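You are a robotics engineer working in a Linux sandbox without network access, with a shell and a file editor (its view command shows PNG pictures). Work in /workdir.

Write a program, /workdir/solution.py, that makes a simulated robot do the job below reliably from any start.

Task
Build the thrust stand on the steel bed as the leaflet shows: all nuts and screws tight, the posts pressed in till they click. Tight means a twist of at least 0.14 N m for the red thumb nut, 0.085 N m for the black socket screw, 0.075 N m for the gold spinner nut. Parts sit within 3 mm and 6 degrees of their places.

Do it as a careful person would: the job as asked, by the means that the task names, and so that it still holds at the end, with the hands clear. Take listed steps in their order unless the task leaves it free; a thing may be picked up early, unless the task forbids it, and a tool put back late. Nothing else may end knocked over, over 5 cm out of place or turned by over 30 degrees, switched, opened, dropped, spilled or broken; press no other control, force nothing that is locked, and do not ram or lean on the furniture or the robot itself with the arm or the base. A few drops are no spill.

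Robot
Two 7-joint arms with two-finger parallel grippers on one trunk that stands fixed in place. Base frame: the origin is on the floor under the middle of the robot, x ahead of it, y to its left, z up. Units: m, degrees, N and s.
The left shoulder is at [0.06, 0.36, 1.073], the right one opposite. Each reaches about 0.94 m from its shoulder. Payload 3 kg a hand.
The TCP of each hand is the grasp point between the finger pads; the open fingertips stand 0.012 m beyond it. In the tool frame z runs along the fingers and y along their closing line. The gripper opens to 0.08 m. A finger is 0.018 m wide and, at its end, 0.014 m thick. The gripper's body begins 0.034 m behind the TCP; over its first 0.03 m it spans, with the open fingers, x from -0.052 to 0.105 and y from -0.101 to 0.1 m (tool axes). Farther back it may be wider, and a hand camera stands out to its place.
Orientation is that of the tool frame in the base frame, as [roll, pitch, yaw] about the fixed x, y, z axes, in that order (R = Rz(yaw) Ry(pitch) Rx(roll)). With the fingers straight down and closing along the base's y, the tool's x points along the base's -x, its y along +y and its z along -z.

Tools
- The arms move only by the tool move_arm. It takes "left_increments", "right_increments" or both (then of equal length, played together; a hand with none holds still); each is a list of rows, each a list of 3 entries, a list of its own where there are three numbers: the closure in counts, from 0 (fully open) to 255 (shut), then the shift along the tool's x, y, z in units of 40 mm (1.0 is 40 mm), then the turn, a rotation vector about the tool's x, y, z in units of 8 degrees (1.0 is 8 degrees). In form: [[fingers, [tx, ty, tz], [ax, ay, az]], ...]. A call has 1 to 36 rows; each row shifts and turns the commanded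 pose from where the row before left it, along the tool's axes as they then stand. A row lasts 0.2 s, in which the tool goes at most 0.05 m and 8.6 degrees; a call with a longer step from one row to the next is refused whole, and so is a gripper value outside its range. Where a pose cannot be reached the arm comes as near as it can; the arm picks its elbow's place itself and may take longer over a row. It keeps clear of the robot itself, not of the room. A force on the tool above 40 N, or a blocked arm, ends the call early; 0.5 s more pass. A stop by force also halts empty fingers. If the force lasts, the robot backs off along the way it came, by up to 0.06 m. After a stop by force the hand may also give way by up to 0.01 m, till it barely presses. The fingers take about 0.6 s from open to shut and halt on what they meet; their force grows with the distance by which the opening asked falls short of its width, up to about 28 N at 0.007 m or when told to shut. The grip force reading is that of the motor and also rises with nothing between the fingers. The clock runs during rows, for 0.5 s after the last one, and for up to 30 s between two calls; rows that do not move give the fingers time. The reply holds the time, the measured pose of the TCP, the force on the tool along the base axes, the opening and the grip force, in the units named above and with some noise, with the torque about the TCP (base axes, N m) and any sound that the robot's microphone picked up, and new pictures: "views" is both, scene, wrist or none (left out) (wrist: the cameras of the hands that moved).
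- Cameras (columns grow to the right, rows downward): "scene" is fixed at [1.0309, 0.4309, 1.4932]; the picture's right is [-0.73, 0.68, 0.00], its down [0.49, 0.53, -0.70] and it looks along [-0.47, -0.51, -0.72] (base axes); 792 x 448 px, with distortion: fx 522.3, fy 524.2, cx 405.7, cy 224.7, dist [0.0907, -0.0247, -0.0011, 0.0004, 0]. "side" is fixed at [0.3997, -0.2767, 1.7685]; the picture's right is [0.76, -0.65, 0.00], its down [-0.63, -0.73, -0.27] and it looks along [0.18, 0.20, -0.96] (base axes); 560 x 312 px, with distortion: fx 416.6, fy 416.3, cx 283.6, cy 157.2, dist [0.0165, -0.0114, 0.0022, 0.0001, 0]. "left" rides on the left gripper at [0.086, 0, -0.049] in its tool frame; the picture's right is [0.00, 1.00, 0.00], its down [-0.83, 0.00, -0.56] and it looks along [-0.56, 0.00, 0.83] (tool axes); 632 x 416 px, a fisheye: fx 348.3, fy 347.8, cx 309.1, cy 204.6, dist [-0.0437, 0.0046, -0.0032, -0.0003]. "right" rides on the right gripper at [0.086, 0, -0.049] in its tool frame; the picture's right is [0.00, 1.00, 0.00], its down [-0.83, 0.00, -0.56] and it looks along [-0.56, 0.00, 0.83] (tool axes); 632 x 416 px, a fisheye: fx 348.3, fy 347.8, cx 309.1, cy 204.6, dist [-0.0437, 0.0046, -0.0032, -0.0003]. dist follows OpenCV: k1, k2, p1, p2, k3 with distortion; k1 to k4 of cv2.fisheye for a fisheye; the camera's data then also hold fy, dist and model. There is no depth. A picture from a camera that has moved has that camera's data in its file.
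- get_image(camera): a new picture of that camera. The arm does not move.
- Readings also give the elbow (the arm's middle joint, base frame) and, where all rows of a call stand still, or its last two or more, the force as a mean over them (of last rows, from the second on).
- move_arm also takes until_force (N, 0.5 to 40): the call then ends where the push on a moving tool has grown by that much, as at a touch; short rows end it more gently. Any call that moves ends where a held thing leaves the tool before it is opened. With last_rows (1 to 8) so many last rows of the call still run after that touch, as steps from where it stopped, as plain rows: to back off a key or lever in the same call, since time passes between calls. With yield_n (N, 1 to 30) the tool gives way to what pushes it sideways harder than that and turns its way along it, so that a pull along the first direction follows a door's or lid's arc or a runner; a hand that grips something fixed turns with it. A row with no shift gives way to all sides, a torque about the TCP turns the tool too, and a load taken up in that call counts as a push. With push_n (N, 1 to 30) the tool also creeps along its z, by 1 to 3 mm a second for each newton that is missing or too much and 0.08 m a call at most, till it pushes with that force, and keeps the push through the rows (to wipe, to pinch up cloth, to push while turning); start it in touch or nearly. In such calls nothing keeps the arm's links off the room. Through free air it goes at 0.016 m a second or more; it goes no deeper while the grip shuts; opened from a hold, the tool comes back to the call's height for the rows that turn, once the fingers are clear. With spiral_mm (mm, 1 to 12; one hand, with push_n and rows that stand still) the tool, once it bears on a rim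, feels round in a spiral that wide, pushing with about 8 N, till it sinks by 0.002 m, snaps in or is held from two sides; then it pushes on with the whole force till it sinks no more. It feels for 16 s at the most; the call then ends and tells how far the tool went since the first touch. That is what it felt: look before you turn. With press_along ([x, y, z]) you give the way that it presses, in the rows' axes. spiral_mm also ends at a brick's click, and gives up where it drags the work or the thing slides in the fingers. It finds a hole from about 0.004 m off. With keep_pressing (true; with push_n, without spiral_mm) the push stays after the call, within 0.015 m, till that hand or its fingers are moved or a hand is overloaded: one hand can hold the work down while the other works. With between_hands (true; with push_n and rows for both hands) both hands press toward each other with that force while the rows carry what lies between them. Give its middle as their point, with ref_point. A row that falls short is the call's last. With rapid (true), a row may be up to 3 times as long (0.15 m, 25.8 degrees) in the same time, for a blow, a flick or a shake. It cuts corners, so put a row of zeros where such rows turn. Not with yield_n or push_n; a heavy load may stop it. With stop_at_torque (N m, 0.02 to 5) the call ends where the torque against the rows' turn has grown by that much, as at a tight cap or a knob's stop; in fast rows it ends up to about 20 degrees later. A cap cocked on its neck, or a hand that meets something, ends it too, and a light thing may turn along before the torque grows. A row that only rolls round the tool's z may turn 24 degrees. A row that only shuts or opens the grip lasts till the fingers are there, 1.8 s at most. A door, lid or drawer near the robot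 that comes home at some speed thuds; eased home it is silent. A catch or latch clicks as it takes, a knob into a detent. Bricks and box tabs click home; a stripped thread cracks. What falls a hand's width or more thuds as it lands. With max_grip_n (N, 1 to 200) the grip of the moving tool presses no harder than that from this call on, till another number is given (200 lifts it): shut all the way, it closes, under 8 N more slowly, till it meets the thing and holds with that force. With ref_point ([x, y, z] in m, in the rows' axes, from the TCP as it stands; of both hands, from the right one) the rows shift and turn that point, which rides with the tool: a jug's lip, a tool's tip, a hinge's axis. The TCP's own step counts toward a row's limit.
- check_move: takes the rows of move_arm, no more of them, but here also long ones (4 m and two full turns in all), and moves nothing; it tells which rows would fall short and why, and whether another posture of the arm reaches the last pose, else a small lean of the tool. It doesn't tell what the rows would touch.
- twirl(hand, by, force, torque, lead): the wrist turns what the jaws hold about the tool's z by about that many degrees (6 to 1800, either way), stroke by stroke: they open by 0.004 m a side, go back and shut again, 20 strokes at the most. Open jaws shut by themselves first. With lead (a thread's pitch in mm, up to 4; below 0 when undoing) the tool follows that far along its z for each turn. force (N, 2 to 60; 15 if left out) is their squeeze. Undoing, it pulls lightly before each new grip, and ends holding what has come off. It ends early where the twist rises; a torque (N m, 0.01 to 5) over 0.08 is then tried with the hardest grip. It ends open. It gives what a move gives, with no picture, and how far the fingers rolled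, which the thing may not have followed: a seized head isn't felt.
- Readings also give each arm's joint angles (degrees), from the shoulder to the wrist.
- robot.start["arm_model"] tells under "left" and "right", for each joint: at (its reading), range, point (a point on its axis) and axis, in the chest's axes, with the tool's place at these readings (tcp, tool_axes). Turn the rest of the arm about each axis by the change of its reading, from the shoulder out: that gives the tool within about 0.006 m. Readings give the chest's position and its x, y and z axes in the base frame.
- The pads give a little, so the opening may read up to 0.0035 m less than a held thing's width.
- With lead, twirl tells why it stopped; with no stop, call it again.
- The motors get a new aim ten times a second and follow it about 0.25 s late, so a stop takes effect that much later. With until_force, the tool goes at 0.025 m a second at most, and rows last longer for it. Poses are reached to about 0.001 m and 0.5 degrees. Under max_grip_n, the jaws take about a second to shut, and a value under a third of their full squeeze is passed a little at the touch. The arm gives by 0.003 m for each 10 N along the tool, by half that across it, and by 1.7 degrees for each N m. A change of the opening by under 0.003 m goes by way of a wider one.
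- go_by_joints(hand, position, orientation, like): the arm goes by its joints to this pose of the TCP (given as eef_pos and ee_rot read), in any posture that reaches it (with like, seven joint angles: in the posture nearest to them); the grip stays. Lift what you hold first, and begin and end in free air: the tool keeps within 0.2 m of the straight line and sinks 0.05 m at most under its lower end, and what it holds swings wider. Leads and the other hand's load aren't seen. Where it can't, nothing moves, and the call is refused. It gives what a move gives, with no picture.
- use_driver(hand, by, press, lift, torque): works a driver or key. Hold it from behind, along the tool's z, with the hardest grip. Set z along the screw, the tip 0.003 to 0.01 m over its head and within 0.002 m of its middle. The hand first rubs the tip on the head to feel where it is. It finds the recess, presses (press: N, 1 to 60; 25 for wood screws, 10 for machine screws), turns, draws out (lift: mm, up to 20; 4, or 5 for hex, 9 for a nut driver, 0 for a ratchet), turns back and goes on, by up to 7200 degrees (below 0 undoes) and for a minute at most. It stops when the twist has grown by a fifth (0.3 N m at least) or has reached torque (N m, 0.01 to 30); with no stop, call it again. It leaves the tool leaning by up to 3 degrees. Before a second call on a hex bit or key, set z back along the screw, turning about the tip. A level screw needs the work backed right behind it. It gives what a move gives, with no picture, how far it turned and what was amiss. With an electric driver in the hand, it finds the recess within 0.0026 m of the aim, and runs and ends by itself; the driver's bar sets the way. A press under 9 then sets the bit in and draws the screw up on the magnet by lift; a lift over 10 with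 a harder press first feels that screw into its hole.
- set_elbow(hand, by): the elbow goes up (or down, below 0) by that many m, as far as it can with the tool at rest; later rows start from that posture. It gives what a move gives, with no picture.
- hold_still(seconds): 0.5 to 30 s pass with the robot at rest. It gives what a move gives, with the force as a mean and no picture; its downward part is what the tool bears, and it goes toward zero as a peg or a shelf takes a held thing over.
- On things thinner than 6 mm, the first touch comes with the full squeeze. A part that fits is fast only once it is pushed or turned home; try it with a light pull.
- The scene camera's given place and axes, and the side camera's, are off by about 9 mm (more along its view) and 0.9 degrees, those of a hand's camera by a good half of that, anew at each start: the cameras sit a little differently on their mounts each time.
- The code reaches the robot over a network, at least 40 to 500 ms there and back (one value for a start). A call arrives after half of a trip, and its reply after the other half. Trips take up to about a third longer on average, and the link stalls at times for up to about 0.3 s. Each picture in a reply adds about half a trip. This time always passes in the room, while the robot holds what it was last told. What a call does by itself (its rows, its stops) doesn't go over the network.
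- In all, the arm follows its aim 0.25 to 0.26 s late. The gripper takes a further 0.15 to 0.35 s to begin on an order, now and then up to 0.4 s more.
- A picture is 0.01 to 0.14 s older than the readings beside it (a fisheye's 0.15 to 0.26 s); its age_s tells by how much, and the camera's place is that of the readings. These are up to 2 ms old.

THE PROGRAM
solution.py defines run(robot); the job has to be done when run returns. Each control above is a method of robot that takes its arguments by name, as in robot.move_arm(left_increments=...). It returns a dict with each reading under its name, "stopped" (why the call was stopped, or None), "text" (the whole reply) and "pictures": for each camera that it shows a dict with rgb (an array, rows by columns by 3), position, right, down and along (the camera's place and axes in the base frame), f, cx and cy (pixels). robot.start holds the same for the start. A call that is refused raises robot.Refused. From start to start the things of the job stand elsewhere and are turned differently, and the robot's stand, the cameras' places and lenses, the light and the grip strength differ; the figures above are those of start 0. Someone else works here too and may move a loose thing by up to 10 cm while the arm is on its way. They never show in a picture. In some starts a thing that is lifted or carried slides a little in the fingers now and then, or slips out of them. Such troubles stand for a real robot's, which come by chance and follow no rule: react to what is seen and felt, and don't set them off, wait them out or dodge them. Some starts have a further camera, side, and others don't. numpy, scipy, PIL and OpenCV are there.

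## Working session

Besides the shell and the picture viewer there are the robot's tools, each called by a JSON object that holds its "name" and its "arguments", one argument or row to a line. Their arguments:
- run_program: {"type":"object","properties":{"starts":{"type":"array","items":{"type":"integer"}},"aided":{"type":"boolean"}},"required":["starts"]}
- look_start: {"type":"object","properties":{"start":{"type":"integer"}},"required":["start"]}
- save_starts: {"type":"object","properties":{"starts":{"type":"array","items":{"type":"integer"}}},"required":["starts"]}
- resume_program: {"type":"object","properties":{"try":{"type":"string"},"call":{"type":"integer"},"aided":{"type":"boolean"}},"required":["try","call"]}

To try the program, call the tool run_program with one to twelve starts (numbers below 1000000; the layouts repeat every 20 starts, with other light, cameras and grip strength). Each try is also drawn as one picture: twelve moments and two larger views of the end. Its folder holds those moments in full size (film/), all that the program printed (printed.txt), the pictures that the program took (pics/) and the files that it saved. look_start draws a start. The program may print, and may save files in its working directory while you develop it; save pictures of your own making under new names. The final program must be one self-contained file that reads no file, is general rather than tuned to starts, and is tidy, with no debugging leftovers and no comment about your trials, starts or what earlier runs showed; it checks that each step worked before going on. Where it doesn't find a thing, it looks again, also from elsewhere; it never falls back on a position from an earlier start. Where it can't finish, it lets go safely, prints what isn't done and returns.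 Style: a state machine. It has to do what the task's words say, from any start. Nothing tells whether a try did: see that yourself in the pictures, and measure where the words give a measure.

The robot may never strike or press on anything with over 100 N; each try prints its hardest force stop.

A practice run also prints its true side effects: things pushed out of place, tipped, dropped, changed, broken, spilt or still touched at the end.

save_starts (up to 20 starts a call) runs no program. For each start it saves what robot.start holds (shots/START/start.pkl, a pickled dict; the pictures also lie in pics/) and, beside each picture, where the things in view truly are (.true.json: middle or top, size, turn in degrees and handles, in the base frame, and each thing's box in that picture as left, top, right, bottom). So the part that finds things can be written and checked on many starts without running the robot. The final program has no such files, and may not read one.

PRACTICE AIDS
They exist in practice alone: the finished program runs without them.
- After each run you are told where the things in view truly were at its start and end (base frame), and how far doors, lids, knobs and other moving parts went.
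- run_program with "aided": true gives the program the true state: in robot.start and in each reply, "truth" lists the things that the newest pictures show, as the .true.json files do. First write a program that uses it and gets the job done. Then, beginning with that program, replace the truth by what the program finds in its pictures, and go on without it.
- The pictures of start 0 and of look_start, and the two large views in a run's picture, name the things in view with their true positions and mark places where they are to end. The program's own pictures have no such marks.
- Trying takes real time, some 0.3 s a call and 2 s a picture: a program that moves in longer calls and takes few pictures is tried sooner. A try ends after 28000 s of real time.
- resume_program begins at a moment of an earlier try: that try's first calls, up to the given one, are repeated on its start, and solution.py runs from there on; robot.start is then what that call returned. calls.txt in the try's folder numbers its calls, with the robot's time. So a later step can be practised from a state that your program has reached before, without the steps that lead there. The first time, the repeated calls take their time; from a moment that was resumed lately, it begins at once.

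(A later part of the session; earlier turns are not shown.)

```bash
cd /workdir/dev; cat tail.py; cat lib.py; cat p4_arm.py | sed -n 85,235p
```

```text
# ---- development logging
import sys as _sys, traceback as _tb
PICS=[]; CUR={'b':None,'state':'','truth':[]}
_NM={'spacer':'block','load cell':'cell','thumb nut':'thumb','spinner nut':'spinner'}
_OR={'block':(0,0,6),'cell':(-53.5,0,13.25),'thumb':(0,0,7),'motor':(0,0,24),'screw':(0,0,9),'driver':(0,0,71.5),'propeller':(0,0,4.5),'spinner':(0,0,11),'post':(0,0,38),'guard ring':(6.75,0,8),'bed':(-30,0,18)}
def say(*a):
    CUR['f'].write(' '.join(str(x) for x in a)+'\n'); CUR['f'].flush()
def _ps(P): return 'None' if P is None else '(%.1f,%.1f,%.1f y%.1f l%.1f)'%(*(P[:3,3]*1e3),yaw_of(P),lean_of(P))
def _err(shape,P):
    k=[k for k in KINDS.values() if k.shape is shape]
    if not k or P is None: return ''
    n=_NM.get(k[0].name,k[0].name)
    if n not in _OR: return k[0].name
    c=apply(P,np.array(_OR[n] if n!='guard ring' else (0,0,8))*MM)
    T=[t for t in CUR['truth'] if n in t['name']]
    if not T: return n
    def cen(t): return np.array(t['centre'])-(apply(turn('z',t['yaw']),(6.75*MM,0,0)) if n=='guard ring' else 0)
    t=min(T,key=lambda t:np.linalg.norm(cen(t)-c))
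    return '%s err(%.1f,%.1f,%.1f) yaw%.1f truelean%d'%(n,*((c-cen(t))*1e3),wrap(yaw_of(P)-t['yaw'],k[0].period) if k[0].period else 0,t['tilt'])
def _wrap_look():
    old=Hand.look
    def look(s):
        v=old(s); rep=s.robot.last; CUR['truth']=rep.get('truth') or []
        pic=dict(rep['pictures'][s.side]); pic['rgb']=cv2.imencode('.png',np.asarray(pic['rgb']))[1]
        b=CUR['b']
        _pk.dump(dict(n=s.robot._n,tag='%s %s'%(CUR['state'],b.step.part if b.step else ''),pic=pic,pose=s.pose.copy(),w=s.opening,truth=CUR['truth'],mount=s.mount.copy(),
            things=[(t.kind.name,t.pose) for t in b.bench.things],load=(s.load.kind.name,s.hold,s.grasp.contact) if s.load else None,height=b.bench.height),CUR['p']); CUR['p'].flush()
        return v
    Hand.look=look
    g=globals()
    oldf=g['fit_in_fingers']
    def fif(shape,pose,view,contact):
        sc,P=oldf(shape,pose,view,contact); d=pose_twist(inverse(pose)@P)
        say('    #%d in hand %.2f moved(%.1f,%.1f,%.1f) turned %.1f'%(CUR['r']._n,sc,*((apply(P,shape.centre)-apply(pose,shape.centre))*1e3),angle_between(P,pose)),_err(shape,P)); return sc,P
    g['fit_in_fingers']=fif
    olds=g['settle_on']
    def so(kind,pose,views,bl,span):
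        sc,P=olds(kind,pose,views,bl,span)
        if _sys._getframe(1).f_code.co_name!='detect': say('    #%d settle %.2f'%(CUR['r']._n,sc),_ps(P),_err(kind.shape,P))
        return sc,P
    g['settle_on']=so
    oldp=g['plan_grasp']
    def pg(bench,hand,thing,*a,**k):
        t=_t.process_time(); G=oldp(bench,hand,thing,*a,**k)
        say('    grasp',None if G is None else '%s tool%s contact%s open%.0f'%(hand.side,_ps(thing.pose@inverse(G.approach)@turn('y',180))+(' roll%.0f'%angle_between(G.hold,G.approach)),(G.contact*1e3).round(1),G.opening*1e3),'cpu%.1f'%(_t.process_time()-t)); return G
    g['plan_grasp']=pg
    oldh=Builder.fit_in_holder
    def fh(s,kind,pose,views,skip=None):
        sc,P=oldh(s,kind,pose,views,skip)
        if skip is not None: say('    #%d holder %.2f'%(CUR['r']._n,sc),_ps(P),'rel',_ps(inverse(s.place(s.step))@P) if CUR['state']!='grip' else '',_err(kind.shape,P))
        return sc,P
    Builder.fit_in_holder=fh
    oldc=Builder.candidates
    def cand(s,kind,views,area,*a):
        F=oldc(s,kind,views,area,*a); say('    #%d candidates'%CUR['r']._n,*['%.2f%s'%(sc,_ps(P)) for sc,P in F[:3]]); return F
    Builder.candidates=cand
    olde=Builder.examine
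    def ex(s,thing,pose):
        sc,P=olde(s,thing,pose); say('    #%d examine %.2f'%(CUR['r']._n,sc),_ps(P),_err(thing.kind.shape,P)); return sc,P
    Builder.examine=ex
    for st in State:
        if st is State.DONE: continue
        def mk(name,fn):
            def w(s):
                CUR['state']=name; r=CUR['r']
                say('#%d t%.0f cpu%.0f %s %s sb%.1f'%(r._n,r.last['clock'],_t.process_time()-CUR['t0'],name.upper(),s.step.part if s.step else '',s.setbacks))
                try: out=fn(s)
                except Trouble as e: say('  !! #%d'%r._n,type(e).__name__,e); raise
                if name=='survey':
                    say('    mount',(pose_twist(s.right.mount)*[1e3,1e3,1e3,57.3,57.3,57.3]).round(2),'mat',np.round(s.bench.mat,3).tolist())
                    for t in s.bench.things: say('     ',t.kind.name,_ps(t.pose))
                if CUR.get('hook'): out=CUR['hook'](s,name,out) or out
                return out
            return w
        setattr(Builder,st.name.lower(),mk(st.name.lower(),getattr(Builder,st.name.lower())))
_wrap_look()
def run(robot):
    CUR['f']=open('out.txt','w'); CUR['p']=open('pics.pk','wb'); CUR['t0']=_t.process_time()
    CUR['r']=r=Tap(robot); r.last=robot.start
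    CUR['b']=b=Builder(r)
    try: b.run()
    except Exception: say(_tb.format_exc()); print('CRASH',_tb.format_exc()[-400:])
    say('END t%.0f cpu%.0f'%(r.last['clock'],_t.process_time()-CUR['t0']))
# dev: loads the parts of the program into this namespace + helpers
import glob,os,pickle,time
_d=os.path.dirname(os.path.abspath(__file__))
for _f in sorted(glob.glob(_d+'/p[0-9]*.py')): exec(compile(open(_f).read(),_f,'exec'))
from sheet import sheet
np.set_printoptions(precision=2,suppress=True,linewidth=200)
def load(run,cam='right'):
    L=[l for l in pickle.load(open(glob.glob('/workdir/runs/%s/log.pkl'%run)[0],'rb')) if l['cam']==cam and l['tag']]
    m=np.eye(4); V=[]
    for l in L:
        v=View(l['pic'],m,l['pose'],l['w']); v.tag=l['tag']; v.truth=l['truth'] or []; V.append(v)
    return V
def overlay(items,view,size=330,pad=14,gamma=0.75,blockers=(),dots=True):
    ls=[Outline(s,p,view,blockers) for s,p in items]
    px=np.vstack([l.pixels for l in ls])
    if not len(px): return np.zeros((size,size,3),np.uint8)
    c=(px.min(0)+px.max(0))/2; h=np.ptp(px,axis=0).max()/2+pad; k=size/2/h
    A=np.array([[k,0,size/2-k*c[0]],[0,k,size/2-k*c[1]]])
    im=cv2.warpAffine(view.rgb,A,(size,size),flags=cv2.INTER_CUBIC); im=(255*np.clip(im/255.,0,1)**gamma).astype(np.uint8)
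    if dots:
      for p in px@A[:,:2].T+A[:,2]: cv2.circle(im,tuple(np.round(p*16).astype(int).tolist()),12,(255,255,0),-1,cv2.LINE_AA,4)
    return im
def show_twist(T): t=pose_twist(T); return np.append(t[:3]*1e3,np.degrees(t[3:]))
ORIGIN={'block':(0,0,6),'cell':(-53.5,0,13.25),'thumb':(0,0,7),'motor':(0,0,24),'screw':(0,0,9),'driver':(0,0,71.5),'propeller':(0,0,4.5),'spinner':(0,0,11),'post':(0,0,38),'guard ring':(6.75,0,8),'bed':(-30,0,18)}
def true_poses(truth,name):
    return [flat(*t['centre'],t['yaw'])@shift(*(-np.array(ORIGIN[name])*MM)) for t in truth if name in t['name']]
def loadc(run,s):
    V=load('%s_start%d'%(run,s)); m,P=pickle.load(open(_d+'/cal%d.pk'%s,'rb')); V[0].mount[:]=m; return V,P
SH={'block':SPACER,'cell':CELL,'thumb':THUMB_NUT,'motor':MOTOR,'screw':SCREW,'driver':DRIVER,'propeller':PROPELLER,'spinner':SPINNER,'post':POST,'guard ring':RING}
def loadp(run):
    f=open('/workdir/runs/%s/pics.pk'%run,'rb'); V=[]
    while True:
        try: d=pickle.load(f)
        except Exception: break
        d['pic']['rgb']=cv2.imdecode(d['pic']['rgb'],1)
        v=View(d['pic'],d['mount'],d['pose'],d['w']); v.__dict__.update({k:d[k] for k in ('n','tag','truth','things','load','height')}); V.append(v)
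    for v in V: v.mount=V[-1].mount
    return V
def bench_of(v,skip=()):
    W=Bench(); W.height=v.height; W.unseen_height=0
    for n,p in v.things:
        if n not in skip: W.add(n,p)
    return W
def mosaic(ims,cols,name):
    ims=list(ims); ims+=[np.zeros_like(ims[0])]*(-len(ims)%cols)
    cv2.imwrite('/workdir/v/'+name,np.vstack([np.hstack(ims[i:i+cols]) for i in range(0,len(ims),cols)])[...,::-1])
def crop(v,pt,half,size=400,gamma=.6):
    c=v.project(np.array(pt)); k=size/2/half; A=np.array([[k,0,size/2-k*c[0]],[0,k,size/2-k*c[1]]])
    return (255*np.clip(cv2.warpAffine(v.rgb,A,(size,size),flags=cv2.INTER_CUBIC)/255.,0,1)**gamma).astype(np.uint8)
def byn(V,n): return [v for v in V if v.n==n][0]
def ps(P): return 'None' if P is None else '(%.1f,%.1f,%.1f y%.1f l%.1f)'%(*(P[:3,3]*1e3),yaw_of(P),lean_of(P))

    def trace(self, joints, way):
        """The joint angles (poses, rows, 7) that the arm picks for itself along a way, from rows of angles."""
        passed = []
        for pose in way:
            joints, _ = self._approach(joints, pose[None], slice(None))
            passed.append(joints)
        return np.array(passed)

    def links(self, joints):
        """Points (rows, balls, points, 3) on balls that enclose the arm's links."""
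        _, points, axes = self.forward(joints)
        elbow, wrist = points[:, 3], points[:, 4]
        balls = [(points[:, 2], 0.065), ((points[:, 0] + points[:, 2]) / 2, 0.065),
                 (elbow + 0.055 * axes[:, 3], 0.056), (elbow - 0.055 * axes[:, 3], 0.056),
                 (0.7 * elbow + 0.3 * wrist, 0.075), (0.35 * elbow + 0.65 * wrist, 0.06),
                 (wrist, 0.049), (wrist + 0.07 * axes[:, 5], 0.056)]
        outward = unit([way for way in itertools.product((-1, 0, 1), (-1, 0, 1), (-1, 0)) if any(way)])
        return np.stack([centre[:, None] + radius * outward for centre, radius in balls], 1)


class Hand:
    """One arm with its gripper and camera.

    pose is the measured pose of the tool and aim the commanded one. While the
    hand holds a thing, its load, hold is that thing's pose in the tool frame.
    clicks counts the catches heard to snap in, less those heard to pop out."""

    def __init__(self, robot, side):
        self.robot, self.side = robot, side
        self.arm = ArmModel(robot.start, side)
        self.mount = np.eye(4)
        self.closure = 0
        self.load = self.hold = self.grasp = None
        self.clicks = 0
        self._read(robot.start)
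        self.aim = self.pose

    def _read(self, reply):
        self.pose = shift(*reply[f"{self.side}_eef_pos"])
        self.pose[:3, :3] = Rotation.from_euler("xyz", reply[f"{self.side}_ee_rot"], degrees=True).as_matrix()
        self.joints = np.radians(reply[f"{self.side}_joint angles"])
        self.opening = reply[f"{self.side}_gripper_width"]
        self.stop = reply["stopped"] or ""
        heard = "".join(line for line in reply["text"].splitlines() if line.startswith("heard"))
        self.clicks += heard.count("snap") - heard.count("pop")

    def _call(self, control, keeps_aim=True, **arguments):
        try:
            reply = control(**arguments)
        except self.robot.Refused as refusal:
            self.aim = self.pose
            raise Trouble(f"a move was refused: {refusal}") from refusal
        self._read(reply)
        if self.stop or not keeps_aim:
            self.aim = self.pose
        if self.load and ("left the tool" in self.stop or self.opening < 2 * MM):
            raise Dropped(f"the {self.load.kind.name} has slipped out of the fingers")
        return reply

    def _play(self, rows, **options):
        return self._call(self.robot.move_arm, **{f"{self.side}_increments": rows}, **options)

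    def _rows_to(self, goal, stride):
        twist = pose_twist(inverse(self.aim) @ goal)
        count = max(1, math.ceil(np.linalg.norm(twist[:3]) / stride),
                    math.ceil(math.degrees(np.linalg.norm(twist[3:])) / ROW_TURN))
        step, spin = twist[:3] / count, twist[3:] / count
        self.aim = goal
        return [[self.closure, (Rotation.from_rotvec(-index * spin).apply(step) / ROW_SHIFT).tolist(),
                 (np.degrees(spin) / ROW_TURN).tolist()] for index in range(count)]

    def _still_rows(self, count=1):
        return [[self.closure, [0, 0, 0], [0, 0, 0]]] * count

    def follow(self, poses, stride=ROW_SHIFT):
        """Goes through free air, in straight lines from pose to pose."""
        rows = [row for pose in poses for row in self._rows_to(pose, stride)]
        for first in range(0, len(rows), MOST_ROWS):
            self._play(rows[first:first + MOST_ROWS])
            if self.stop:
                raise Trouble(f"the {self.side} arm was stopped on its way: {self.stop}")

    def rise(self, height):
        self.follow([raised(self.aim, height)], 20 * MM)
        self.aim = self.pose

    def pull_up(self, height):
        """Lifts what the fingers have gripped; tells whether it came free."""
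        self._play(self._rows_to(raised(self.aim, height), 5 * MM), keeps_aim=False, until_force=14)
        return not self.stop

    def lower(self, depth, force=LIGHT_TOUCH, stride=4 * MM):
        """Goes straight down till it bears on something; tells whether it does.
        A touch counts once a second try gets no farther."""
        start, touched_at = self.aim, np.inf
        while True:
            self._play(self._rows_to(raised(start, -depth), max(stride, depth / 30)), until_force=force)
            if "row's line" in self.stop:
                self.aim = raised(start, self.pose[2, 3] - start[2, 3])
            if not self.stop or touched_at - self.pose[2, 3] < MM:
                return bool(self.stop)
            touched_at = self.pose[2, 3]

    def push_down(self, force, inward=0.0, **options):
        """Pushes with a force; the push may slant toward the shoulder."""
        way = inward * unit((self.arm.points[0] - self.pose[:3, 3]) * (1, 1, 0)) - UP
        self._play(self._still_rows(4), keeps_aim=False, push_n=force,
                   press_along=(self.pose[:3, :3].T @ unit(way)).tolist(), **options)

    def home_in(self, goal, point=(0, 0, 0)):
        """Takes out what the arm misses a pose by, at a point of the tool frame."""
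        for _ in range(4):
            about = shift(*apply(self.pose, point))
            miss = pose_twist(inverse(about) @ goal @ inverse(self.pose) @ about)
            if np.hypot(*miss[:2]) < 0.3 * MM and abs(miss[2]) < MM and np.degrees(np.abs(miss[3:]).max()) < 0.45:
                break
            self.follow([about @ twist_pose(0.75 * miss) @ inverse(about) @ self.aim])

    def take_posture(self, pose, joints):
        """Goes to a pose by the joints; the tool may swing wide on the way."""
        angles = Rotation.from_matrix(pose[:3, :3]).as_euler("xyz", degrees=True)
        self._call(self.robot.go_by_joints, hand=self.side, position=pose[:3, 3].tolist(),
                   orientation=angles.tolist(), like=np.degrees(joints).tolist())
        self.aim = self.pose if self.stop else pose

    def ask_opening(self, width):
        self.closure = int(np.clip(round(SHUT * (1 - width / FULL_OPENING)), 0, SHUT))

    def set_opening(self, width):
        self.ask_opening(width)
        self._play(self._still_rows())

    def let_go(self, width):
        self.load = None
        self.set_opening(width)

    def look(self):
        reply = self._play(self._still_rows(), views="wrist")
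        return View(reply["pictures"][self.side], self.mount, self.pose, self.opening)

    def twirl(self, degrees, lead, torque):
        """Turns what is between the fingers; tells by how much."""
        reply = self._call(self.robot.twirl, keeps_aim=False, hand=self.side, by=degrees, force=30,
                           lead=math.copysign(lead, degrees), torque=torque)
        self.ask_opening(self.opening)
        return reply["fingers rolled"]

    def work_driver(self, degrees, torque):
        self._call(self.robot.use_driver, keeps_aim=False, hand=self.side, by=degrees,
                   press=10, lift=5, torque=torque)
```

```bash
cd /workdir/dev; for a in "015_start12 39" "015_start19 87" "015_start20 209" "018_start21 52" "018_start33 44" "018_start50 143" "013_start5 196"; do set -- $a; echo "== $1"; ./lg.sh $1 $(($2-3)) $2 190; done; cat lg.sh o.sh
```

```text
== 015_start12
#36 {1 rows g255} t102.4 p[0.4127,-0.0162,0.7579] r[179.9,0.1,-133.3] F[0.2,-1.0,1.5] w0.0705 gf40.1  
#37 {10 rows g255,until_force: 14} t105.0 p[0.4117,-0.0165,0.8045] r[179.9,0.1,-133.3] F[-0.2,1.0,-1.6] w0.0705 gf39.4  
#38 {1 rows g255,views: wrist} t105.8 p[0.4115,-0.0162,0.8044] r[179.9,0.1,-133.3] F[-0.5,-0.2,-1.4] w0.0705 gf39.7  
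#39 {10 rows g255} t109.4 p[0.5904,-0.0681,0.8473] r[-179.9,-0.2,180.0] F[0.1,0.3,0.3] w0.0000 gf31.2 STOP 10: the held thing left the tool; the commanded pose is now the measured one
== 015_start19
#84 {1 rows g140} t196.4 p[0.5141,0.2186,0.7776] r[180.0,0.2,135.3] F[0.0,0.5,-0.1] w0.0360 gf0.1  
#85 {7 rows g140,until_force: 3.0} t198.4 p[0.5139,0.2205,0.755] r[180.0,0.2,135.3] F[-0.5,0.1,0.0] w0.0360 gf0.0  
#86 {1 rows g255} t199.7 p[0.5138,0.2205,0.7547] r[180.0,0.2,135.3] F[-0.7,0.5,0.3] w0.0189 gf31.3  
#87 {10 rows g255,until_force: 14} t202.2 p[0.5142,0.2195,0.7887] r[180.0,0.2,135.3] F[0.1,0.5,0.6] w0.0001 gf23.9 STOP 9: the held thing left the tool; the commanded pose is now the measure
== 015_start20
#206 {1 rows g255} t668.0 p[0.5813,-0.2859,0.7546] r[-179.8,-0.2,135.9] F[0.0,0.8,-0.2] w0.0320 gf21.5  
#207 {10 rows g255,until_force: 14} t670.7 p[0.5816,-0.2866,0.8002] r[-179.8,-0.2,136.0] F[0.1,-0.1,-1.8] w0.0320 gf20.8  
#208 {1 rows g255,views: wrist} t671.6 p[0.5816,-0.2867,0.8] r[-179.8,-0.2,135.9] F[-0.6,0.8,0.1] w0.0320 gf20.9  
#209 {22 rows g255} t675.0 p[0.6606,-0.2409,0.8149] r[-179.9,-0.2,-165.2] F[-0.6,-0.2,0.8] w0.0001 gf16.8 STOP 12: the held thing left the tool; the commanded pose is now the measured one
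== 018_start21
#49 {12 rows g0,until_force: 3.0} t138.1 p[0.457,0.0525,0.7812] r[-180.0,-0.2,-173.4] F[1.1,0.2,-0.2] w0.0800 gf0.0  
#50 {7 rows g0,until_force: 3.0} t140.3 p[0.4566,0.0524,0.7569] r[-179.9,-0.2,-173.4] F[-0.3,0.1,0.0] w0.0800 gf0.0  
#51 {1 rows g255} t142.0 p[0.4566,0.0523,0.757] r[-179.9,-0.2,-173.5] F[-0.1,-0.5,0.2] w0.0703 gf41.6  
#52 {10 rows g255,until_force: 14} t144.3 p[0.4567,0.0525,0.7822] r[179.9,-0.1,-173.4] F[-0.7,-0.9,-0.5] w0.0003 gf21.7 STOP 7: the held thing left the tool; the commanded pose is now the me
== 018_start33
#41 {1 rows g255} t104.7 p[0.4192,-0.0133,0.7575] r[179.8,-0.5,-148.3] F[0.9,0.1,-0.3] w0.0705 gf41.2  
#42 {10 rows g255,until_force: 14} t107.2 p[0.4202,-0.0137,0.803] r[179.8,-0.5,-148.3] F[0.8,1.1,-1.2] w0.0705 gf41.2  
#43 {1 rows g255,views: wrist} t108.0 p[0.4201,-0.0137,0.8029] r[179.8,-0.5,-148.3] F[-0.1,-0.3,-1.5] w0.0705 gf41.0  
#44 {10 rows g255} t111.4 p[0.5864,-0.0704,0.8492] r[-179.9,0.1,179.5] F[0.8,0.3,0.7] w0.0000 gf30.7 STOP 10: the held thing left the tool; the commanded pose is now the measured one
== 018_start50
#140 {1 rows g255} t425.1 p[0.35,0.0791,0.754] r[-179.8,-0.3,-150.0] F[0.6,0.7,-1.4] w0.0188 gf44.1  head pan,tilt: [-10.8,52.6]
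#141 {10 rows g255,until_force: 14} t427.9 p[0.3496,0.0787,0.7988] r[-179.8,-0.3,-150.0] F[0.5,0.3,-0.8] w0.0188 gf44.4  head pan,tilt: [-10.8,52.6]
#142 {1 rows g255,views: wrist} t428.7 p[0.3496,0.0787,0.7988] r[-179.8,-0.3,-150.0] F[-0.3,0.1,-0.1] w0.0188 gf44.2  head pan,tilt: [-10.8,52.6]
#143 {13 rows g255} t431.7 p[0.4736,0.0105,0.8639] r[179.8,0.0,-164.1] F[1.0,0.1,0.1] w0.0001 gf34.1 STOP stopped in row 10: the held thing left the tool;  head pan,tilt: [-10.8,52.6] | stop
== 013_start5
#193 {1 rows g255,views: wrist} t541.8 p[0.5884,-0.093,0.8462] r[-179.4,0.2,-105.0] F[2.3,0.4,-22.4] w0.0190 gf41.4  
#194 {1 rows g255} t542.9 p[0.5884,-0.093,0.8462] r[-179.4,0.2,-105.0] F[0.5,1.1,-22.4] w0.0190 gf41.4  
#195 {9 rows g255,until_force: 3.0} t544.1 p[0.5879,-0.094,0.8448] r[-179.4,0.2,-104.9] F[1.0,-0.7,-22.6] w0.0190 gf41.0 STOP stopped in row 2: TOUCH
#196 {3 rows g255} t545.4 p[0.5922,-0.0911,0.8932] r[-178.1,1.0,-105.1] F[-0.1,-0.2,0.1] w0.0001 gf31.7 STOP 3: the held thing left the tool; the commanded pose is now the measured one
#!/bin/bash
# compact log view: lg.sh RUN_startS from to width
sed -n "${2:-1},${3:-\$}p" /workdir/runs/$1/log.txt | sed -e "s/'right_increments': //; s/'left_increments': /L /; s/'hand': 'right', //; s/'position.*'like': [^]]*]//; s/move_arm //; s/the commanded pose is now the measured one//; s/'//g; s/, /,/g; s/press_along: \[[^]]*\]//; s/ \[[0-9]*\] / /; s/; the commanded pose now lies[^|]*//; s/the force on the tool changed by as much as was asked/TOUCH/g; s/ (right hand)//g; s/STOP stopped in row [0-9]*: \(.\{20\}\)[^|]*stopped in row/STOP/" | { if [ -z "$Q" ]; then sed -e 's/ q\[[^]]*\]//; s/ M\[[^]]*\]//'; else cat; fi; } | cut -c1-${4:-420}
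#!/bin/bash
# o.sh RUN_startS from_call to_call : trace without the survey list
awk -v a=${2:-0} -v b=${3:-99999} '{ if (match($0,/#[0-9]+/)) n=substr($0,RSTART+1,RLENGTH-1)+0; if (n>=a && n<=b) print }' /workdir/runs/$1/out.txt | grep -v '^      \|NEXT_STEP\|RECOVER' | sed -e 's/ cpu[0-9.]*//; s/^ *//; s/truelean/tl/; s/contact//; s/ roll0//' | cut -c1-${4:-170}
```

```bash
cd /workdir/dev; cat p3_vision.py | sed -n 1,408p
```

```text
# --------------------------------------------------------------------------
# Pictures
# --------------------------------------------------------------------------

def ramp(value, low, high):
    return np.clip((value - low) / (high - low), 0, 1)


def likeness(paint, rgb):
    """How well colours (0 to 255) agree with a paint, from 0 to 1."""
    colours = np.asarray(rgb, np.float32).reshape(-1, 1, 3)
    hue, saturation, value = cv2.cvtColor(colours, cv2.COLOR_RGB2HSV).reshape(-1, 3).T

    colourful = saturation * value / (value + 8)

    def tinted(middle, width, least):
        near = ramp(np.abs(wrap(hue - middle)), width + 8, width)
        return near * ramp(colourful, least - 0.12, least)

    agreement = {
        "black": lambda: ramp(value, 65, 38) * ramp(colourful, 0.42, 0.26),
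        "silver": lambda: ramp(colourful, 0.35, 0.2) * ramp(value, 14, 30),
        "white": lambda: ramp(colourful, 0.3, 0.2) * ramp(value, 35, 65),
        "red": lambda: tinted(1, 7, 0.5),
        "rose": lambda: tinted(1, 10, 0.26),
        "orange": lambda: tinted(16, 12, 0.55),
        "wood": lambda: tinted(33, 12, 0.35),
        "brass": lambda: tinted(58, 22, 0.45) * ramp(saturation + hue / 150, 0.82, 0.94),
        "green": lambda: tinted(132, 30, 0.26),
        "steel": lambda: tinted(212, 18, 0.35),
        "blue": lambda: tinted(222, 14, 0.62),
        "pink": lambda: tinted(332, 18, 0.45),
    }[paint]()
    return agreement.reshape(np.shape(rgb)[:-1])


def contrast(step, mean):
    """A colour step relative to the colour about it, with brightness played
    down so that shadows count for little."""
    size = np.linalg.norm(mean, axis=-1, keepdims=True) + 1e-6
    shade = (step * mean).sum(-1, keepdims=True) * mean / size ** 2
    return (step - 0.6 * shade) / (size + 34)


def saturate(strength):
    return strength ** 4 / (strength ** 4 + 0.04 ** 4)


def edge_field(image):
    """Edges as complex numbers: size from 0 to 1, angle twice that of the normal."""
    mean = cv2.GaussianBlur(image, (0, 0), 2.0)
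    across = contrast(cv2.Sobel(image, -1, 1, 0, scale=0.25), mean)
    down = contrast(cv2.Sobel(image, -1, 0, 1, scale=0.25), mean)
    field = ((across + 1j * down) ** 2).sum(-1)
    return (field / (np.abs(field) + 0.05 ** 2)).astype(np.complex64)


class View:
    """A picture of a hand's fisheye camera. The mount, shared by all views of
    that camera, tells how the camera really sits relative to its given pose."""

    def __init__(self, picture, mount, tool, opening):
        self.focus = np.array([picture["f"], picture["fy"]])
        self.middle = np.array([picture["cx"], picture["cy"]])
        self.rgb = np.asarray(picture["rgb"], np.float32)
        self.rgb = np.maximum(self.rgb - 0.88 * self._haze(), 0)
        self.lens = np.append(np.array(picture["dist"], float)[::-1], 1.0)
        self.given = shift(*picture["position"])
        axes = np.array([picture["right"], picture["down"], picture["along"]]).T
        self.given[:3, :3] = Rotation.from_matrix(axes).as_matrix()
        self.mount, self.tool = mount, tool
        self.fingers = fingers(opening)

    def _haze(self):
        """The grey that the lens lays over the whole picture, read from its darkest spots."""
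        pixels = np.moveaxis(np.indices(self.rgb.shape[1::-1]), 0, -1).swapaxes(0, 1)
        smooth = cv2.GaussianBlur(self.rgb, (0, 0), 1.5)
        return np.float32(np.percentile(smooth[self.holds(pixels)].min(-1), 0.3))

    @property
    def pose(self):
        return self.given @ self.mount

    def project(self, points):
        pose = self.pose
        seen = (points - pose[:3, 3]) @ pose[:3, :3]
        off_axis = np.hypot(seen[..., 0], seen[..., 1]) + 1e-12
        angle = np.arctan2(off_axis, seen[..., 2])
        bent = angle * np.polyval(self.lens, np.minimum(angle, 1.3) ** 2)
        return seen[..., :2] * (bent / off_axis)[..., None] * self.focus + self.middle

    def holds(self, pixels, border=4):
        inside = (pixels > border) & (pixels < np.array(self.rgb.shape[1::-1]) - 1 - border)
        return inside.all(-1) & (np.linalg.norm((pixels - self.middle) / self.focus, axis=-1) < 1.0)

    def colours(self, pixels):
        return sample(self.rgb, pixels)

    def clear_of_fingers(self, pixels):
        clear = np.ones(self.rgb.shape[:2], np.float32)
        for corners in apply(self.tool, self.fingers.corners).reshape(-1, 8, 3):
            cv2.fillConvexPoly(clear, cv2.convexHull(self.project(corners).astype(np.int32)), 0)
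        return sample(cv2.erode(clear, np.ones((15, 15))), pixels)

    def sees(self, points, blockers):
        """Which points are in the picture, and hidden neither by the fingers
        nor by the blockers, which are (shape, pose) pairs."""
        seen = self.holds(self.project(points))
        eye = self.pose[:3, 3]
        for shape, pose in [(self.fingers, self.tool)] + list(blockers):
            back = inverse(pose)
            local, local_eye = apply(back, points), apply(back, eye)
            miss = np.cross(unit(local - local_eye), shape.centre - local_eye)
            near = np.flatnonzero(seen & (np.linalg.norm(miss, axis=1) < shape.radius))
            if len(near):
                seen[near] = ~shape.shades(local[near], local_eye)
        return seen


def sample(image, pixels):
    return cv2.remap(image, pixels.astype(np.float32), None, cv2.INTER_LINEAR,
                     borderMode=cv2.BORDER_REPLICATE)


# --------------------------------------------------------------------------
# Fitting a shape to pictures
# --------------------------------------------------------------------------

def twist_pose(twist):
    pose = shift(*twist[:3])
    pose[:3, :3] = Rotation.from_rotvec(twist[3:]).as_matrix()
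    return pose


def pose_twist(pose):
    return np.append(pose[:3, 3], Rotation.from_matrix(pose[:3, :3]).as_rotvec())


def spread(x=0.0, y=0.0, z=0.0, roll=0.0, pitch=0.0, yaw=0.0):
    """Uncertainty of a pose, from millimetres and degrees."""
    return np.append(np.array([x, y, z]) * MM, np.radians([roll, pitch, yaw])) + 1e-7


class Outline:
    """The edge points of a shape that a view shows."""

    def __init__(self, shape, pose, view, blockers=(), marks_only=False):
        to_eye = unit(apply(inverse(pose), view.pose[:3, 3]) - shape.points)
        facing = (shape.faces * to_eye[:, None]).sum(-1)
        rim = facing[:, 0] * facing[:, 1] < 0
        crease = shape.sharp & (facing.min(1) > 0.15)
        chosen = np.flatnonzero(crease & shape.marked if marks_only else rim | crease)
        chosen = chosen[view.sees(apply(pose, shape.points[chosen]), [(shape, pose), *blockers])]
        self.view = view
        self.local, self.along = shape.points[chosen], shape.along[chosen]
        self.weights = np.where(rim | shape.marked, 1.0, 0.4)[chosen]
        self.place(pose)

    def place(self, pose):
        self.points = apply(pose, self.local)
        self.pixels = self.view.project(self.points)
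        nudged = self.view.project(self.points[:, None] + 1e-5 * np.eye(3))
        self.slopes = (nudged - self.pixels[:, None]) / 1e-5
        self.tangents = unit(((self.along @ pose[:3, :3].T)[..., None] * self.slopes).sum(1))
        self.normals = self.tangents[:, ::-1] * [1, -1]

    def motion(self, frame):
        """Pixel motion (points, 6, 2) for a small twist of the shape in a frame."""
        slopes = self.slopes.swapaxes(1, 2)
        turning = np.cross((self.points - frame[:3, 3])[:, None], slopes)
        return np.concatenate([slopes @ frame[:3, :3], turning @ frame[:3, :3]], -1).swapaxes(1, 2)

    def match(self, reach):
        """Offset, along each normal, of the best edge within about so many
        pixels, and how clear that edge is."""
        steps = np.arange(-2 * reach - 1.5, 2 * reach + 1.51, 0.5)
        line = self.pixels[:, None] + steps[:, None] * self.normals[:, None]
        image = self.view.rgb
        colours = sum(sample(image, line + side * self.tangents[:, None]) for side in (-1, 0, 1)) / 3
        strength = np.linalg.norm(contrast(colours[:, 4:] - colours[:, :-4],
                                           colours.mean(1, keepdims=True)), axis=-1)
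        before, here, after = strength[:, :-2], strength[:, 1:-1], strength[:, 2:]
        peak = (here >= before) & (here > after)
        offsets = steps[3:-3] + 0.25 * (before - after) / np.minimum(before + after - 2 * here, -1e-9)
        merit = np.where(peak, np.sqrt(here) * saturate(here) * np.exp(-0.5 * (offsets / reach) ** 2), 0)
        best = np.arange(len(merit)), merit.argmax(1)
        return np.where(peak[best], offsets[best], 0), np.where(peak[best], saturate(here[best]), 0)


def outlines(shape, pose, views, blockers, marks_only=False):
    found = [Outline(shape, pose, view, blockers, marks_only) for view in views]
    return [outline for outline in found if len(outline.points) >= 8]


def search(shape, pose, views, frame, span, blockers=()):
    """The best pose on a grid of twists, within a span about the given one."""
    lines = outlines(shape, pose, views, blockers)
    if not lines:
        return pose
    motions = [line.motion(frame) for line in lines]
    pixels = span * np.linalg.norm(np.vstack(motions), axis=-1).mean(0)
    for stride in np.arange(1.5, 12, 0.25):
        halves = np.round(pixels / stride).astype(int)
        if np.prod(2 * halves + 1) < 6000:
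            break
    axes = [np.linspace(-1, 1, 2 * half + 1) * width * (half > 0) for half, width in zip(halves, span)]
    twists = np.stack(np.meshgrid(*axes, indexing="ij"), -1).reshape(-1, 6)
    total, count = np.zeros(len(twists)), 0
    for line, motion in zip(lines, motions):
        field = edge_field(line.view.rgb)
        field = cv2.GaussianBlur(np.dstack([field.real, field.imag]), (0, 0), stride / 2)
        few = slice(None, None, len(motion) // 120 + 1)
        found = sample(field, line.pixels[few, None] + twists @ motion[few])
        angles = 2 * np.arctan2(line.normals[few, 1], line.normals[few, 0])
        wanted = np.stack([np.cos(angles), np.sin(angles)], -1)[:, None]
        total += line.weights[few] @ np.maximum((found * wanted).sum(-1), 0)
        count += line.weights[few].sum()
    best = twists[np.argmax(total / count * (1 - 0.08 * ((twists / span) ** 2).sum(1)))]
    return frame @ twist_pose(best) @ inverse(frame) @ pose


def refine(shape, pose, views, frame, doubt, blockers=(), reaches=(3, 2, 1.5, 1, 1),
           marks_only=False, mount_doubt=None):
    """Moves the pose, and with mount_doubt also the views' mount, till the
    shape's edges lie on those in the pictures."""
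    mount = views[0].mount
    stiffness = np.append(doubt, spread() if mount_doubt is None else mount_doubt) ** -2.0
    twist, start = np.zeros(6), inverse(frame) @ pose
    for index, reach in enumerate(reaches):
        if index % 3 == 0:
            lines = outlines(shape, pose, views, blockers, marks_only)
        if not lines:
            break
        rows, offsets, weights = [], [], []
        for line in lines:
            line.place(pose)
            offset, clearness = line.match(reach)
            motion = np.hstack([line.motion(frame @ shift(*twist[:3])), -line.motion(line.view.pose)])
            rows.append((motion * line.normals[:, None]).sum(-1))
            offsets.append(offset)
            weights.append(clearness * line.weights)
        rows, offsets, weights = np.vstack(rows), np.hstack(offsets), np.hstack(weights)
        drift = np.append(twist, 0 * twist if mount_doubt is None else pose_twist(mount))
        step = np.zeros(12)
        for _ in range(4):
            trust = 0.5 * weights / (1 + ((offsets - rows @ step) / (0.5 * reach)) ** 2) ** 2
            step = np.linalg.solve(rows.T * trust @ rows + np.diag(stiffness),
                                   rows.T @ (trust * offsets) - stiffness * drift)
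        twist += step[:6]
        pose = frame @ twist_pose(twist) @ start
        if mount_doubt is not None:
            mount[:] = mount @ twist_pose(step[6:])
    return pose


def agreement(shape, pose, views, blockers=()):
    """The share of the shape's edges, and of its worst paint, that the views bear out."""
    hits, edges, painted = 0.0, 0.0, {}
    for line in outlines(shape, pose, views, blockers):
        offsets, clearness = line.match(1.0)
        hits += line.weights @ (clearness * np.exp(-0.5 * (offsets / 0.9) ** 2))
        edges += line.weights.sum()
        to_eye = unit(apply(inverse(pose), line.view.pose[:3, 3]) - shape.skin)
        chosen = np.flatnonzero(((shape.skin_normals * to_eye).sum(1) > 0.3) & (shape.paints != ""))
        chosen = chosen[line.view.sees(apply(pose, shape.skin[chosen]), [(shape, pose), *blockers])]
        for paint in set(shape.paints[chosen]):
            pixels = line.view.project(apply(pose, shape.skin[chosen[shape.paints[chosen] == paint]]))
            painted.setdefault(paint, []).extend(likeness(paint, line.view.colours(pixels[None])[0]))
    shares = [np.mean(spots) for spots in painted.values() if len(spots) >= 6]
    return hits / max(edges, 12), float(min(shares, default=1.0))


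def share_in_sight(shape, pose, views, blockers):
    """How much of the shape's outline the blockers leave to be seen."""
    seen, whole = (sum(len(line.points) for line in outlines(shape, pose, views, others))
                   for others in (blockers, ()))
    return seen / max(whole, 1)


def nearest_views(point, views, count=3):
    showing = [view for view in views if view.sees(point[None], ())[0]]
    return sorted(showing, key=lambda view: np.linalg.norm(view.pose[:3, 3] - point))[:count]


# --------------------------------------------------------------------------
# Searching the bench
# --------------------------------------------------------------------------

class TopView:
    """Several views laid over each other in one level plane; rows run along y."""

    def __init__(self, views, area, height, step):
        self.step = step
        self.xs, self.ys = (np.arange(low, high, step) for low, high in area)
        grid = np.stack(np.broadcast_arrays(self.xs[None], self.ys[:, None], height), -1)
        self.layers, self.weights = [], []
        for view in views:
            pixels = view.project(grid)
            rise = view.pose[2, 3] - height
            sharpness = (rise / np.linalg.norm(grid - view.pose[:3, 3], axis=-1)) ** 6 / rise ** 2
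            smooth = cv2.GaussianBlur(view.rgb, (0, 0), 0.35 * step * view.focus[0] / rise)
            self.layers.append(sample(smooth, pixels))
            self.weights.append(sharpness * view.holds(pixels) * view.clear_of_fingers(pixels))
        self.weights = (self.weights / (np.sum(self.weights, 0) + 1e-3)).astype(np.float32)

    def blend(self, measure):
        return sum(weight * measure(layer) for layer, weight in zip(self.layers, self.weights))

    def paint(self, name):
        return self.blend(lambda layer: likeness(name, layer)).astype(np.float32)


def resting(shape, roll=0.0, pitch=0.0):
    """Pose of a shape that lies, so turned, on the plane z = 0 with its middle over the origin."""
    pose = turn("y", pitch) @ turn("x", roll)
    x, y, _ = apply(pose, shape.centre)
    return shift(-x, -y, -apply(pose, shape.corners)[:, 2].min()) @ pose


def likely_spots(shape, rest, level, yaws, views, area, count):
    """Poses (the rest pose, shifted and turned) that make the shape's outline at
    a level, and its main paint, agree best with the views."""
    step = float(np.clip(shape.radius / 28, 1.5 * MM, 5 * MM))
    margin = shape.radius + 15 * MM
    top = TopView(views, [(low - margin, high + margin) for low, high in area], level, step)
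    above = apply(inverse(rest), [0, 0, 10.0])
    facing = shape.faces @ unit(above)
    points, skin = apply(rest, shape.points), apply(rest, shape.skin)
    shown = ((facing.max(1) > 0.01) & (shape.sharp | (facing.min(1) <= 0.01))
             & (np.abs(points[:, 2] - level) < 9 * MM) & ~shape.shades(shape.points, above))
    names, counts = np.unique(shape.paints[shape.paints != ""], return_counts=True)
    paint = names[counts.argmax()] if len(names) else None
    painted = (shape.paints == paint) & (np.abs(skin[:, 2] - level) < 25 * MM) & ~shape.shades(shape.skin, above)
    edges = cv2.GaussianBlur(top.blend(edge_field).view(np.float32).reshape(len(top.ys), -1, 2), (0, 0), 0.7)
    maps = [edges[..., 0], edges[..., 1]] + ([top.paint(paint)] if painted.any() else [])
    half = int(np.linalg.norm(skin[:, :2], axis=1).max() / step) + 6

    def stamp(spots, values, yaw):
        kernel = np.zeros((2 * half + 1, 2 * half + 1), np.float32)
        columns, rows = (np.round(apply(turn("z", yaw), spots)[:, :2] / step).astype(int) + half).T
        np.add.at(kernel, (rows, columns), values)
        return kernel

    best, best_yaw = np.full(maps[0].shape, -1.0), np.zeros(maps[0].shape)
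    for yaw in yaws:
        along = shape.along[shown] @ (turn("z", yaw) @ rest)[:2, :3].T
        wanted = -(along[:, 0] + 1j * along[:, 1]) ** 2 / max(shown.sum(), 1)
        kernels = [stamp(points[shown], wanted.real, yaw), stamp(points[shown], wanted.imag, yaw)]
        inside, whole = stamp(skin[painted], 1, yaw) > 0, np.uint8(stamp(skin, 1, yaw) > 0)
        around = cv2.dilate(whole, np.ones((9, 9))) - cv2.dilate(whole, np.ones((5, 5)))
        kernels.append(np.float32(0.5 * inside / max(inside.sum(), 1) - 0.4 * around / around.sum()))
        response = sum(cv2.filter2D(image, -1, kernel, borderType=cv2.BORDER_CONSTANT)
                       for image, kernel in zip(maps, kernels))
        best_yaw[response > best] = yaw
        best = np.maximum(best, response)
    within_x, within_y = ((low <= line) & (line <= high) for line, (low, high) in zip((top.xs, top.ys), area))
    rows, columns = np.nonzero((best >= cv2.dilate(best, np.ones((9, 9)))) & within_x & within_y[:, None])
    order = np.argsort(-best[rows, columns])[:count]
    return [flat(top.xs[column], top.ys[row], 0, best_yaw[row, column]) @ rest
            for row, column in zip(rows[order], columns[order])]


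def upright_frame(shape, pose):
    return shift(*apply(pose, shape.centre))


def merit(shape, pose, views, blockers=()):
    edges, paint = agreement(shape, pose, views, blockers)
    return edges * (0.4 + 0.6 * min(1.0, paint / 0.5))


def settle_on(kind, pose, views, blockers, span_mm):
    """Fits a thing that lies at a known height near the given pose; gives its merit and pose."""
    shape = kind.shape
    turns = kind.period > 0 or 30 < lean_of(pose) < 150
    span_degrees = min(12.0, math.degrees(span_mm * MM / shape.radius)) * turns
    pose = search(shape, pose, views, upright_frame(shape, pose),
                  spread(span_mm, span_mm, yaw=span_degrees), blockers)
    pose = refine(shape, pose, views, upright_frame(shape, pose), spread(3, 3, yaw=5 * turns), blockers)
    return merit(shape, pose, views, blockers), pose


def fit_within(shape, pose, views, blockers, pivot, span, doubt):
    """Searches and refines a pose, turning the shape about a point of its own."""
    pose = search(shape, pose, views, shift(*apply(pose, pivot)), span, blockers)
    pose = refine(shape, pose, views, shift(*apply(pose, pivot)), doubt, blockers)
    return merit(shape, pose, views, blockers), pose


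def fit_in_fingers(shape, pose, view, contact):
    """Fits a held thing, which may have slid down or swung between the pads."""
    line = view.tool[:3, 1]
    frame = shift(*apply(view.tool, contact))
    frame[:3, :3] = np.stack([unit(np.cross(line, UP)), line, unit(UP - line[2] * line)], 1)
    steady = refine(shape, pose, [view], frame, spread(0.5, 0.3, 0.7, 0.3, 0.7, 0.5))
    fits = [(merit(shape, steady, [view]) + 0.06, steady)]
    for slide in (0, 7, 14, 21):
        slid = frame @ shift(z=-slide * MM) @ inverse(frame) @ pose
        slid = search(shape, slid, [view], frame, spread(2.5, 0, 4, 0, min(12, 0.25 / shape.radius)))
        slid = refine(shape, slid, [view], frame, spread(1, 0.3, 2, 0.3, 3, 0.5))
        fits.append((merit(shape, slid, [view]) - 0.002 * slide, slid))
    return best_of(fits)


def best_of(fits):
    return max(fits, key=lambda fit: fit[0], default=(0.0, None))
```

```bash
cd /workdir/dev; cat p5_bench.py; cat p1_geometry.py
```

```text
# --------------------------------------------------------------------------
# The bench: what is known to stand where
# --------------------------------------------------------------------------

USUAL_BENCH_HEIGHT = 0.74
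TALLEST_THING = 0.28
MAT_TO_WALL = 45 * MM
SURE_MERIT, LEAST_MERIT = 0.5, 0.3


class Relief:
    """How high things stand over each spot of the bench, with a tight, a fair
    and a wide margin round them."""
    CELL = 1.5 * MM
    CORNER = np.array([0.05, -0.95])
    SIZE = np.array([800, 1100])
    TIGHT, FAIR, WIDE = range(3)

    def __init__(self, things, floor):
        heights = np.full(self.SIZE, floor, np.float32)
        for thing in things:
            for corners, planes in thing.kind.shape.solids:
                self._add_solid(heights, apply(thing.pose, corners), planes @ inverse(thing.pose))
        self.layers = []
        for size, repeats in ((3, 1), (5, 1), (5, 3)):
            disc = cv2.getStructuringElement(cv2.MORPH_ELLIPSE, (size, size))
            heights = cv2.dilate(heights, disc, iterations=repeats)
            self.layers.append(heights)

    def cells(self, points):
        return np.clip(np.rint((points[..., :2] - self.CORNER) / self.CELL).astype(int), 0, self.SIZE - 1)

    def _add_solid(self, heights, corners, planes):
        cells = self.cells(corners)
        window = tuple(slice(low, high + 1) for low, high in zip(cells.min(0), cells.max(0)))
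        spots = np.moveaxis(np.mgrid[window], 0, -1) * self.CELL + self.CORNER
        rise = np.where(np.abs(planes[:, 2]) < 1e-9, 1e-9, planes[:, 2])
        limits = -(spots @ planes[:, :2].T + planes[:, 3]) / rise
        top, bottom = limits[..., rise > 0].min(-1), limits[..., rise < 0].max(-1)
        heights[window] = np.where(top > bottom, np.maximum(heights[window], top), heights[window])

    def headroom(self, points, margin):
        """How far each row of points stays above the relief."""
        cells = self.cells(points)
        return (points[..., 2] - self.layers[margin][cells[..., 0], cells[..., 1]]).min(-1)


class Bench:
    """The things on the bench, its mat, and the wall on its right."""

    def __init__(self):
        self.height = USUAL_BENCH_HEIGHT
        self.unseen_height = TALLEST_THING
        self.mat = None
        self.things = []
        self._relief = (None, None)

    def add(self, name, pose=None):
        self.things.append(Thing(KINDS[name], pose))
        return self.things[-1]

    def named(self, name):
        return [thing for thing in self.things if thing.kind.name == name]

    def known(self, skip=None):
        return [thing for thing in self.things if thing.pose is not None and thing is not skip]

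    def blockers(self, skip=None):
        return [(thing.kind.shape, thing.pose) for thing in self.known(skip)]

    def relief(self, skip=None):
        floor = self.height + self.unseen_height
        state = floor, [thing.pose.tobytes() for thing in self.known(skip)]
        if state != self._relief[0]:
            self._relief = state, Relief(self.known(skip), floor)
        return self._relief[1]

    def wall_gap(self, points):
        """How far each row of points stays from the wall."""
        wall = -1.0 if self.mat is None else self.mat[1][0] - MAT_TO_WALL
        return points[..., 1].min(-1) - wall

    def overlap(self, shape, pose, skip=None):
        """How deep a shape at a pose would stand in the known things."""
        depths = [0.0]
        for thing in self.known(skip):
            other = thing.kind.shape
            if np.linalg.norm(thing.centre - apply(pose, shape.centre)) < shape.radius + other.radius:
                between = inverse(thing.pose) @ pose
                depths.append(other.depth(apply(between, shape.probes)).min())
                depths.append(shape.depth(apply(inverse(between), other.probes)).min())
                depths.append(other.depth(apply(between, shape.solids[0][0].mean(0)[None]))[0])
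        return -min(depths)

    def track(self, base, views, held=()):
        """Corrects the place of the bed or of a holder, and so of all that stands on it."""
        blockers, corners = self.blockers(base) + list(held), base.kind.shape.corners
        near, far = (settle_on(base.kind, base.pose, views, blockers, span) for span in (2, 12))
        score, pose = far if far[0] > near[0] + 0.05 else near
        if score > LEAST_MERIT and np.abs(apply(pose, corners) - apply(base.pose, corners)).max() > 0.6 * MM:
            back = inverse(base.pose)
            for thing in self.known():
                spot = (back @ thing.pose)[:2, 3]
                if (corners.min(0)[:2] < spot).all() and (spot < corners.max(0)[:2]).all():
                    thing.pose = pose @ back @ thing.pose

    def area(self):
        """Where things may lie: on the mat or next to it."""
        (front, back), (right, left) = self.mat
        return (front - 15 * MM, back + 15 * MM), (right - 30 * MM, left + 0.12)

    def find_mat(self, views):
        top = TopView(views, area_round(self.named("bed")[0].centre, 0.34, 0.46), self.height, 2 * MM)
        green = cv2.morphologyEx(np.uint8(top.paint("green") > 0.5), cv2.MORPH_OPEN, np.ones((7, 7)))
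        xs, ys = top.xs[green.sum(0) > 40], top.ys[green.sum(1) > 40]
        if len(xs) < 50 or len(ys) < 50:
            raise Trouble("the mat is not in sight")
        self.mat = (xs[0], xs[-1]), (ys[0], ys[-1])

    def detect(self, kind, views, area, support=0.0, fall=(0, 0), count=5):
        """Where a thing that is not known yet may lie, on a support of the given
        height: (merit, pose) pairs, best first."""
        shape = kind.shape
        rest = raised(resting(shape, *fall), self.height + support)
        if fall == (0, 0):
            level, period = rest[2, 3] + kind.level * MM, kind.period
        else:
            level, period = np.percentile(apply(rest, shape.points)[:, 2], 70), 360 * (fall != (0, 180))
        stride = np.clip(math.degrees(5 * MM / shape.radius), 5, 20)
        yaws = np.linspace(0, period, max(1, round(period / stride)), endpoint=False)
        if kind.name == "leaflet":
            yaws, period = np.arange(-30, 31, 2.5), 0

        def both_ways(spot):
            frame = upright_frame(shape, spot)
            return [spot, frame @ turn("z", 180) @ inverse(frame) @ spot][:1 + (period == 360)]

        def has_room(spot):
            return min(self.overlap(shape, pose) for pose in both_ways(spot)) < 4 * MM

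        found, blockers = [], self.blockers()
        spots = likely_spots(shape, rest, level, yaws, views, area, 8 * count)
        for spot in itertools.islice(filter(has_room, spots), count):
            seeing = nearest_views(apply(spot, shape.centre), views) or views
            for pose in both_ways(spot):
                if self.overlap(shape, pose) < 4 * MM:
                    score, pose = settle_on(kind, pose, seeing, blockers, max(4, shape.radius / MM / 12))
                    if self.overlap(shape, pose) < 2 * MM:
                        found.append((score * min(1, 0.3 + share_in_sight(shape, pose, seeing, blockers)), pose))
        return sorted(found, key=lambda fit: -fit[0])

    def fit_propped(self, kind, pose, views):
        """Fits a thing that may lean any way; its merit is docked for that freedom."""
        shape, blockers = kind.shape, self.blockers()
        views = nearest_views(apply(pose, shape.centre), views) or views
        lean = min(10.0, 0.5 / shape.radius)
        best = 0.0, pose
        for _ in range(5):
            score, pose = fit_within(shape, pose, views, blockers, shape.centre,
                                     spread(3, 3, 5, lean, lean, lean), spread(3, 3, 5, 10, 10, 10))
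            score *= min(1, 0.3 + share_in_sight(shape, pose, views, blockers))
            if score < best[0] + 0.01 or self.overlap(shape, pose) > 3 * MM:
                break
            best = score, pose
        return best[0] - 0.08, best[1]


def area_round(point, half_x, half_y=None):
    half_y = half_y or half_x
    return (point[0] - half_x, point[0] + half_x), (point[1] - half_y, point[1] + half_y)


def common_area(first, second):
    """What two areas share, or None."""
    shared = [(max(a[0], b[0]), min(a[1], b[1])) for a, b in zip(first, second)]
    return shared if all(low < high for low, high in shared) else None
"""Builds the thrust stand of the leaflet with a two-armed robot.

A state machine walks through the leaflet's steps. Every part is found with a
hand camera by fitting its shape to the pictures, is looked at again just
before it is gripped and once more in the fingers, is set in by feel, and is
checked in its place before the next step begins.
"""
import enum
import functools
import itertools
import math
from dataclasses import dataclass, replace

import cv2
import numpy as np
from scipy.spatial import ConvexHull
from scipy.spatial.transform import Rotation

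MM = 0.001
UP = np.array([0.0, 0.0, 1.0])


# --------------------------------------------------------------------------
# Poses (4 x 4 matrices)
# --------------------------------------------------------------------------

def shift(x=0.0, y=0.0, z=0.0):
    pose = np.eye(4)
    pose[:3, 3] = x, y, z
    return pose


def turn(axis, degrees):
    pose = np.eye(4)
    pose[:3, :3] = Rotation.from_euler(axis, degrees, degrees=True).as_matrix()
    return pose


def flat(x, y, z, yaw=0.0):
    return shift(x, y, z) @ turn("z", yaw)


def raised(pose, height):
    return shift(z=height) @ pose


def inverse(pose):
    return np.linalg.inv(pose)


def apply(pose, points):
    return np.asarray(points, float) @ pose[:3, :3].T + pose[:3, 3]


def apply_each(poses, points):
    return points @ poses[:, :3, :3].transpose(0, 2, 1) + poses[:, None, :3, 3]


def yaw_of(pose):
    return math.degrees(math.atan2(pose[1, 0], pose[0, 0]))


def lean_of(pose):
    """Angle between the pose's z axis and straight up."""
    return math.degrees(math.acos(np.clip(pose[2, 2], -1, 1)))


def wrap(angle, period=360.0):
    return (angle + period / 2) % period - period / 2


def angle_between(a, b):
    return math.degrees(Rotation.from_matrix(a[:3, :3].T @ b[:3, :3]).magnitude())


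def distance(a, b):
    return float(np.linalg.norm(a[:3, 3] - b[:3, 3]))


def unit(vectors):
    vectors = np.asarray(vectors, float)
    return vectors / (np.linalg.norm(vectors, axis=-1, keepdims=True) + 1e-12)


def pointing_down(position, yaw=0.0, tilt=0.0):
    """Tool pose with the fingers down. At yaw 0 the camera is on the robot's
    side; a positive tilt, about the closing line, lowers the camera."""
    return flat(*position, yaw) @ turn("y", 180.0 - tilt)
```

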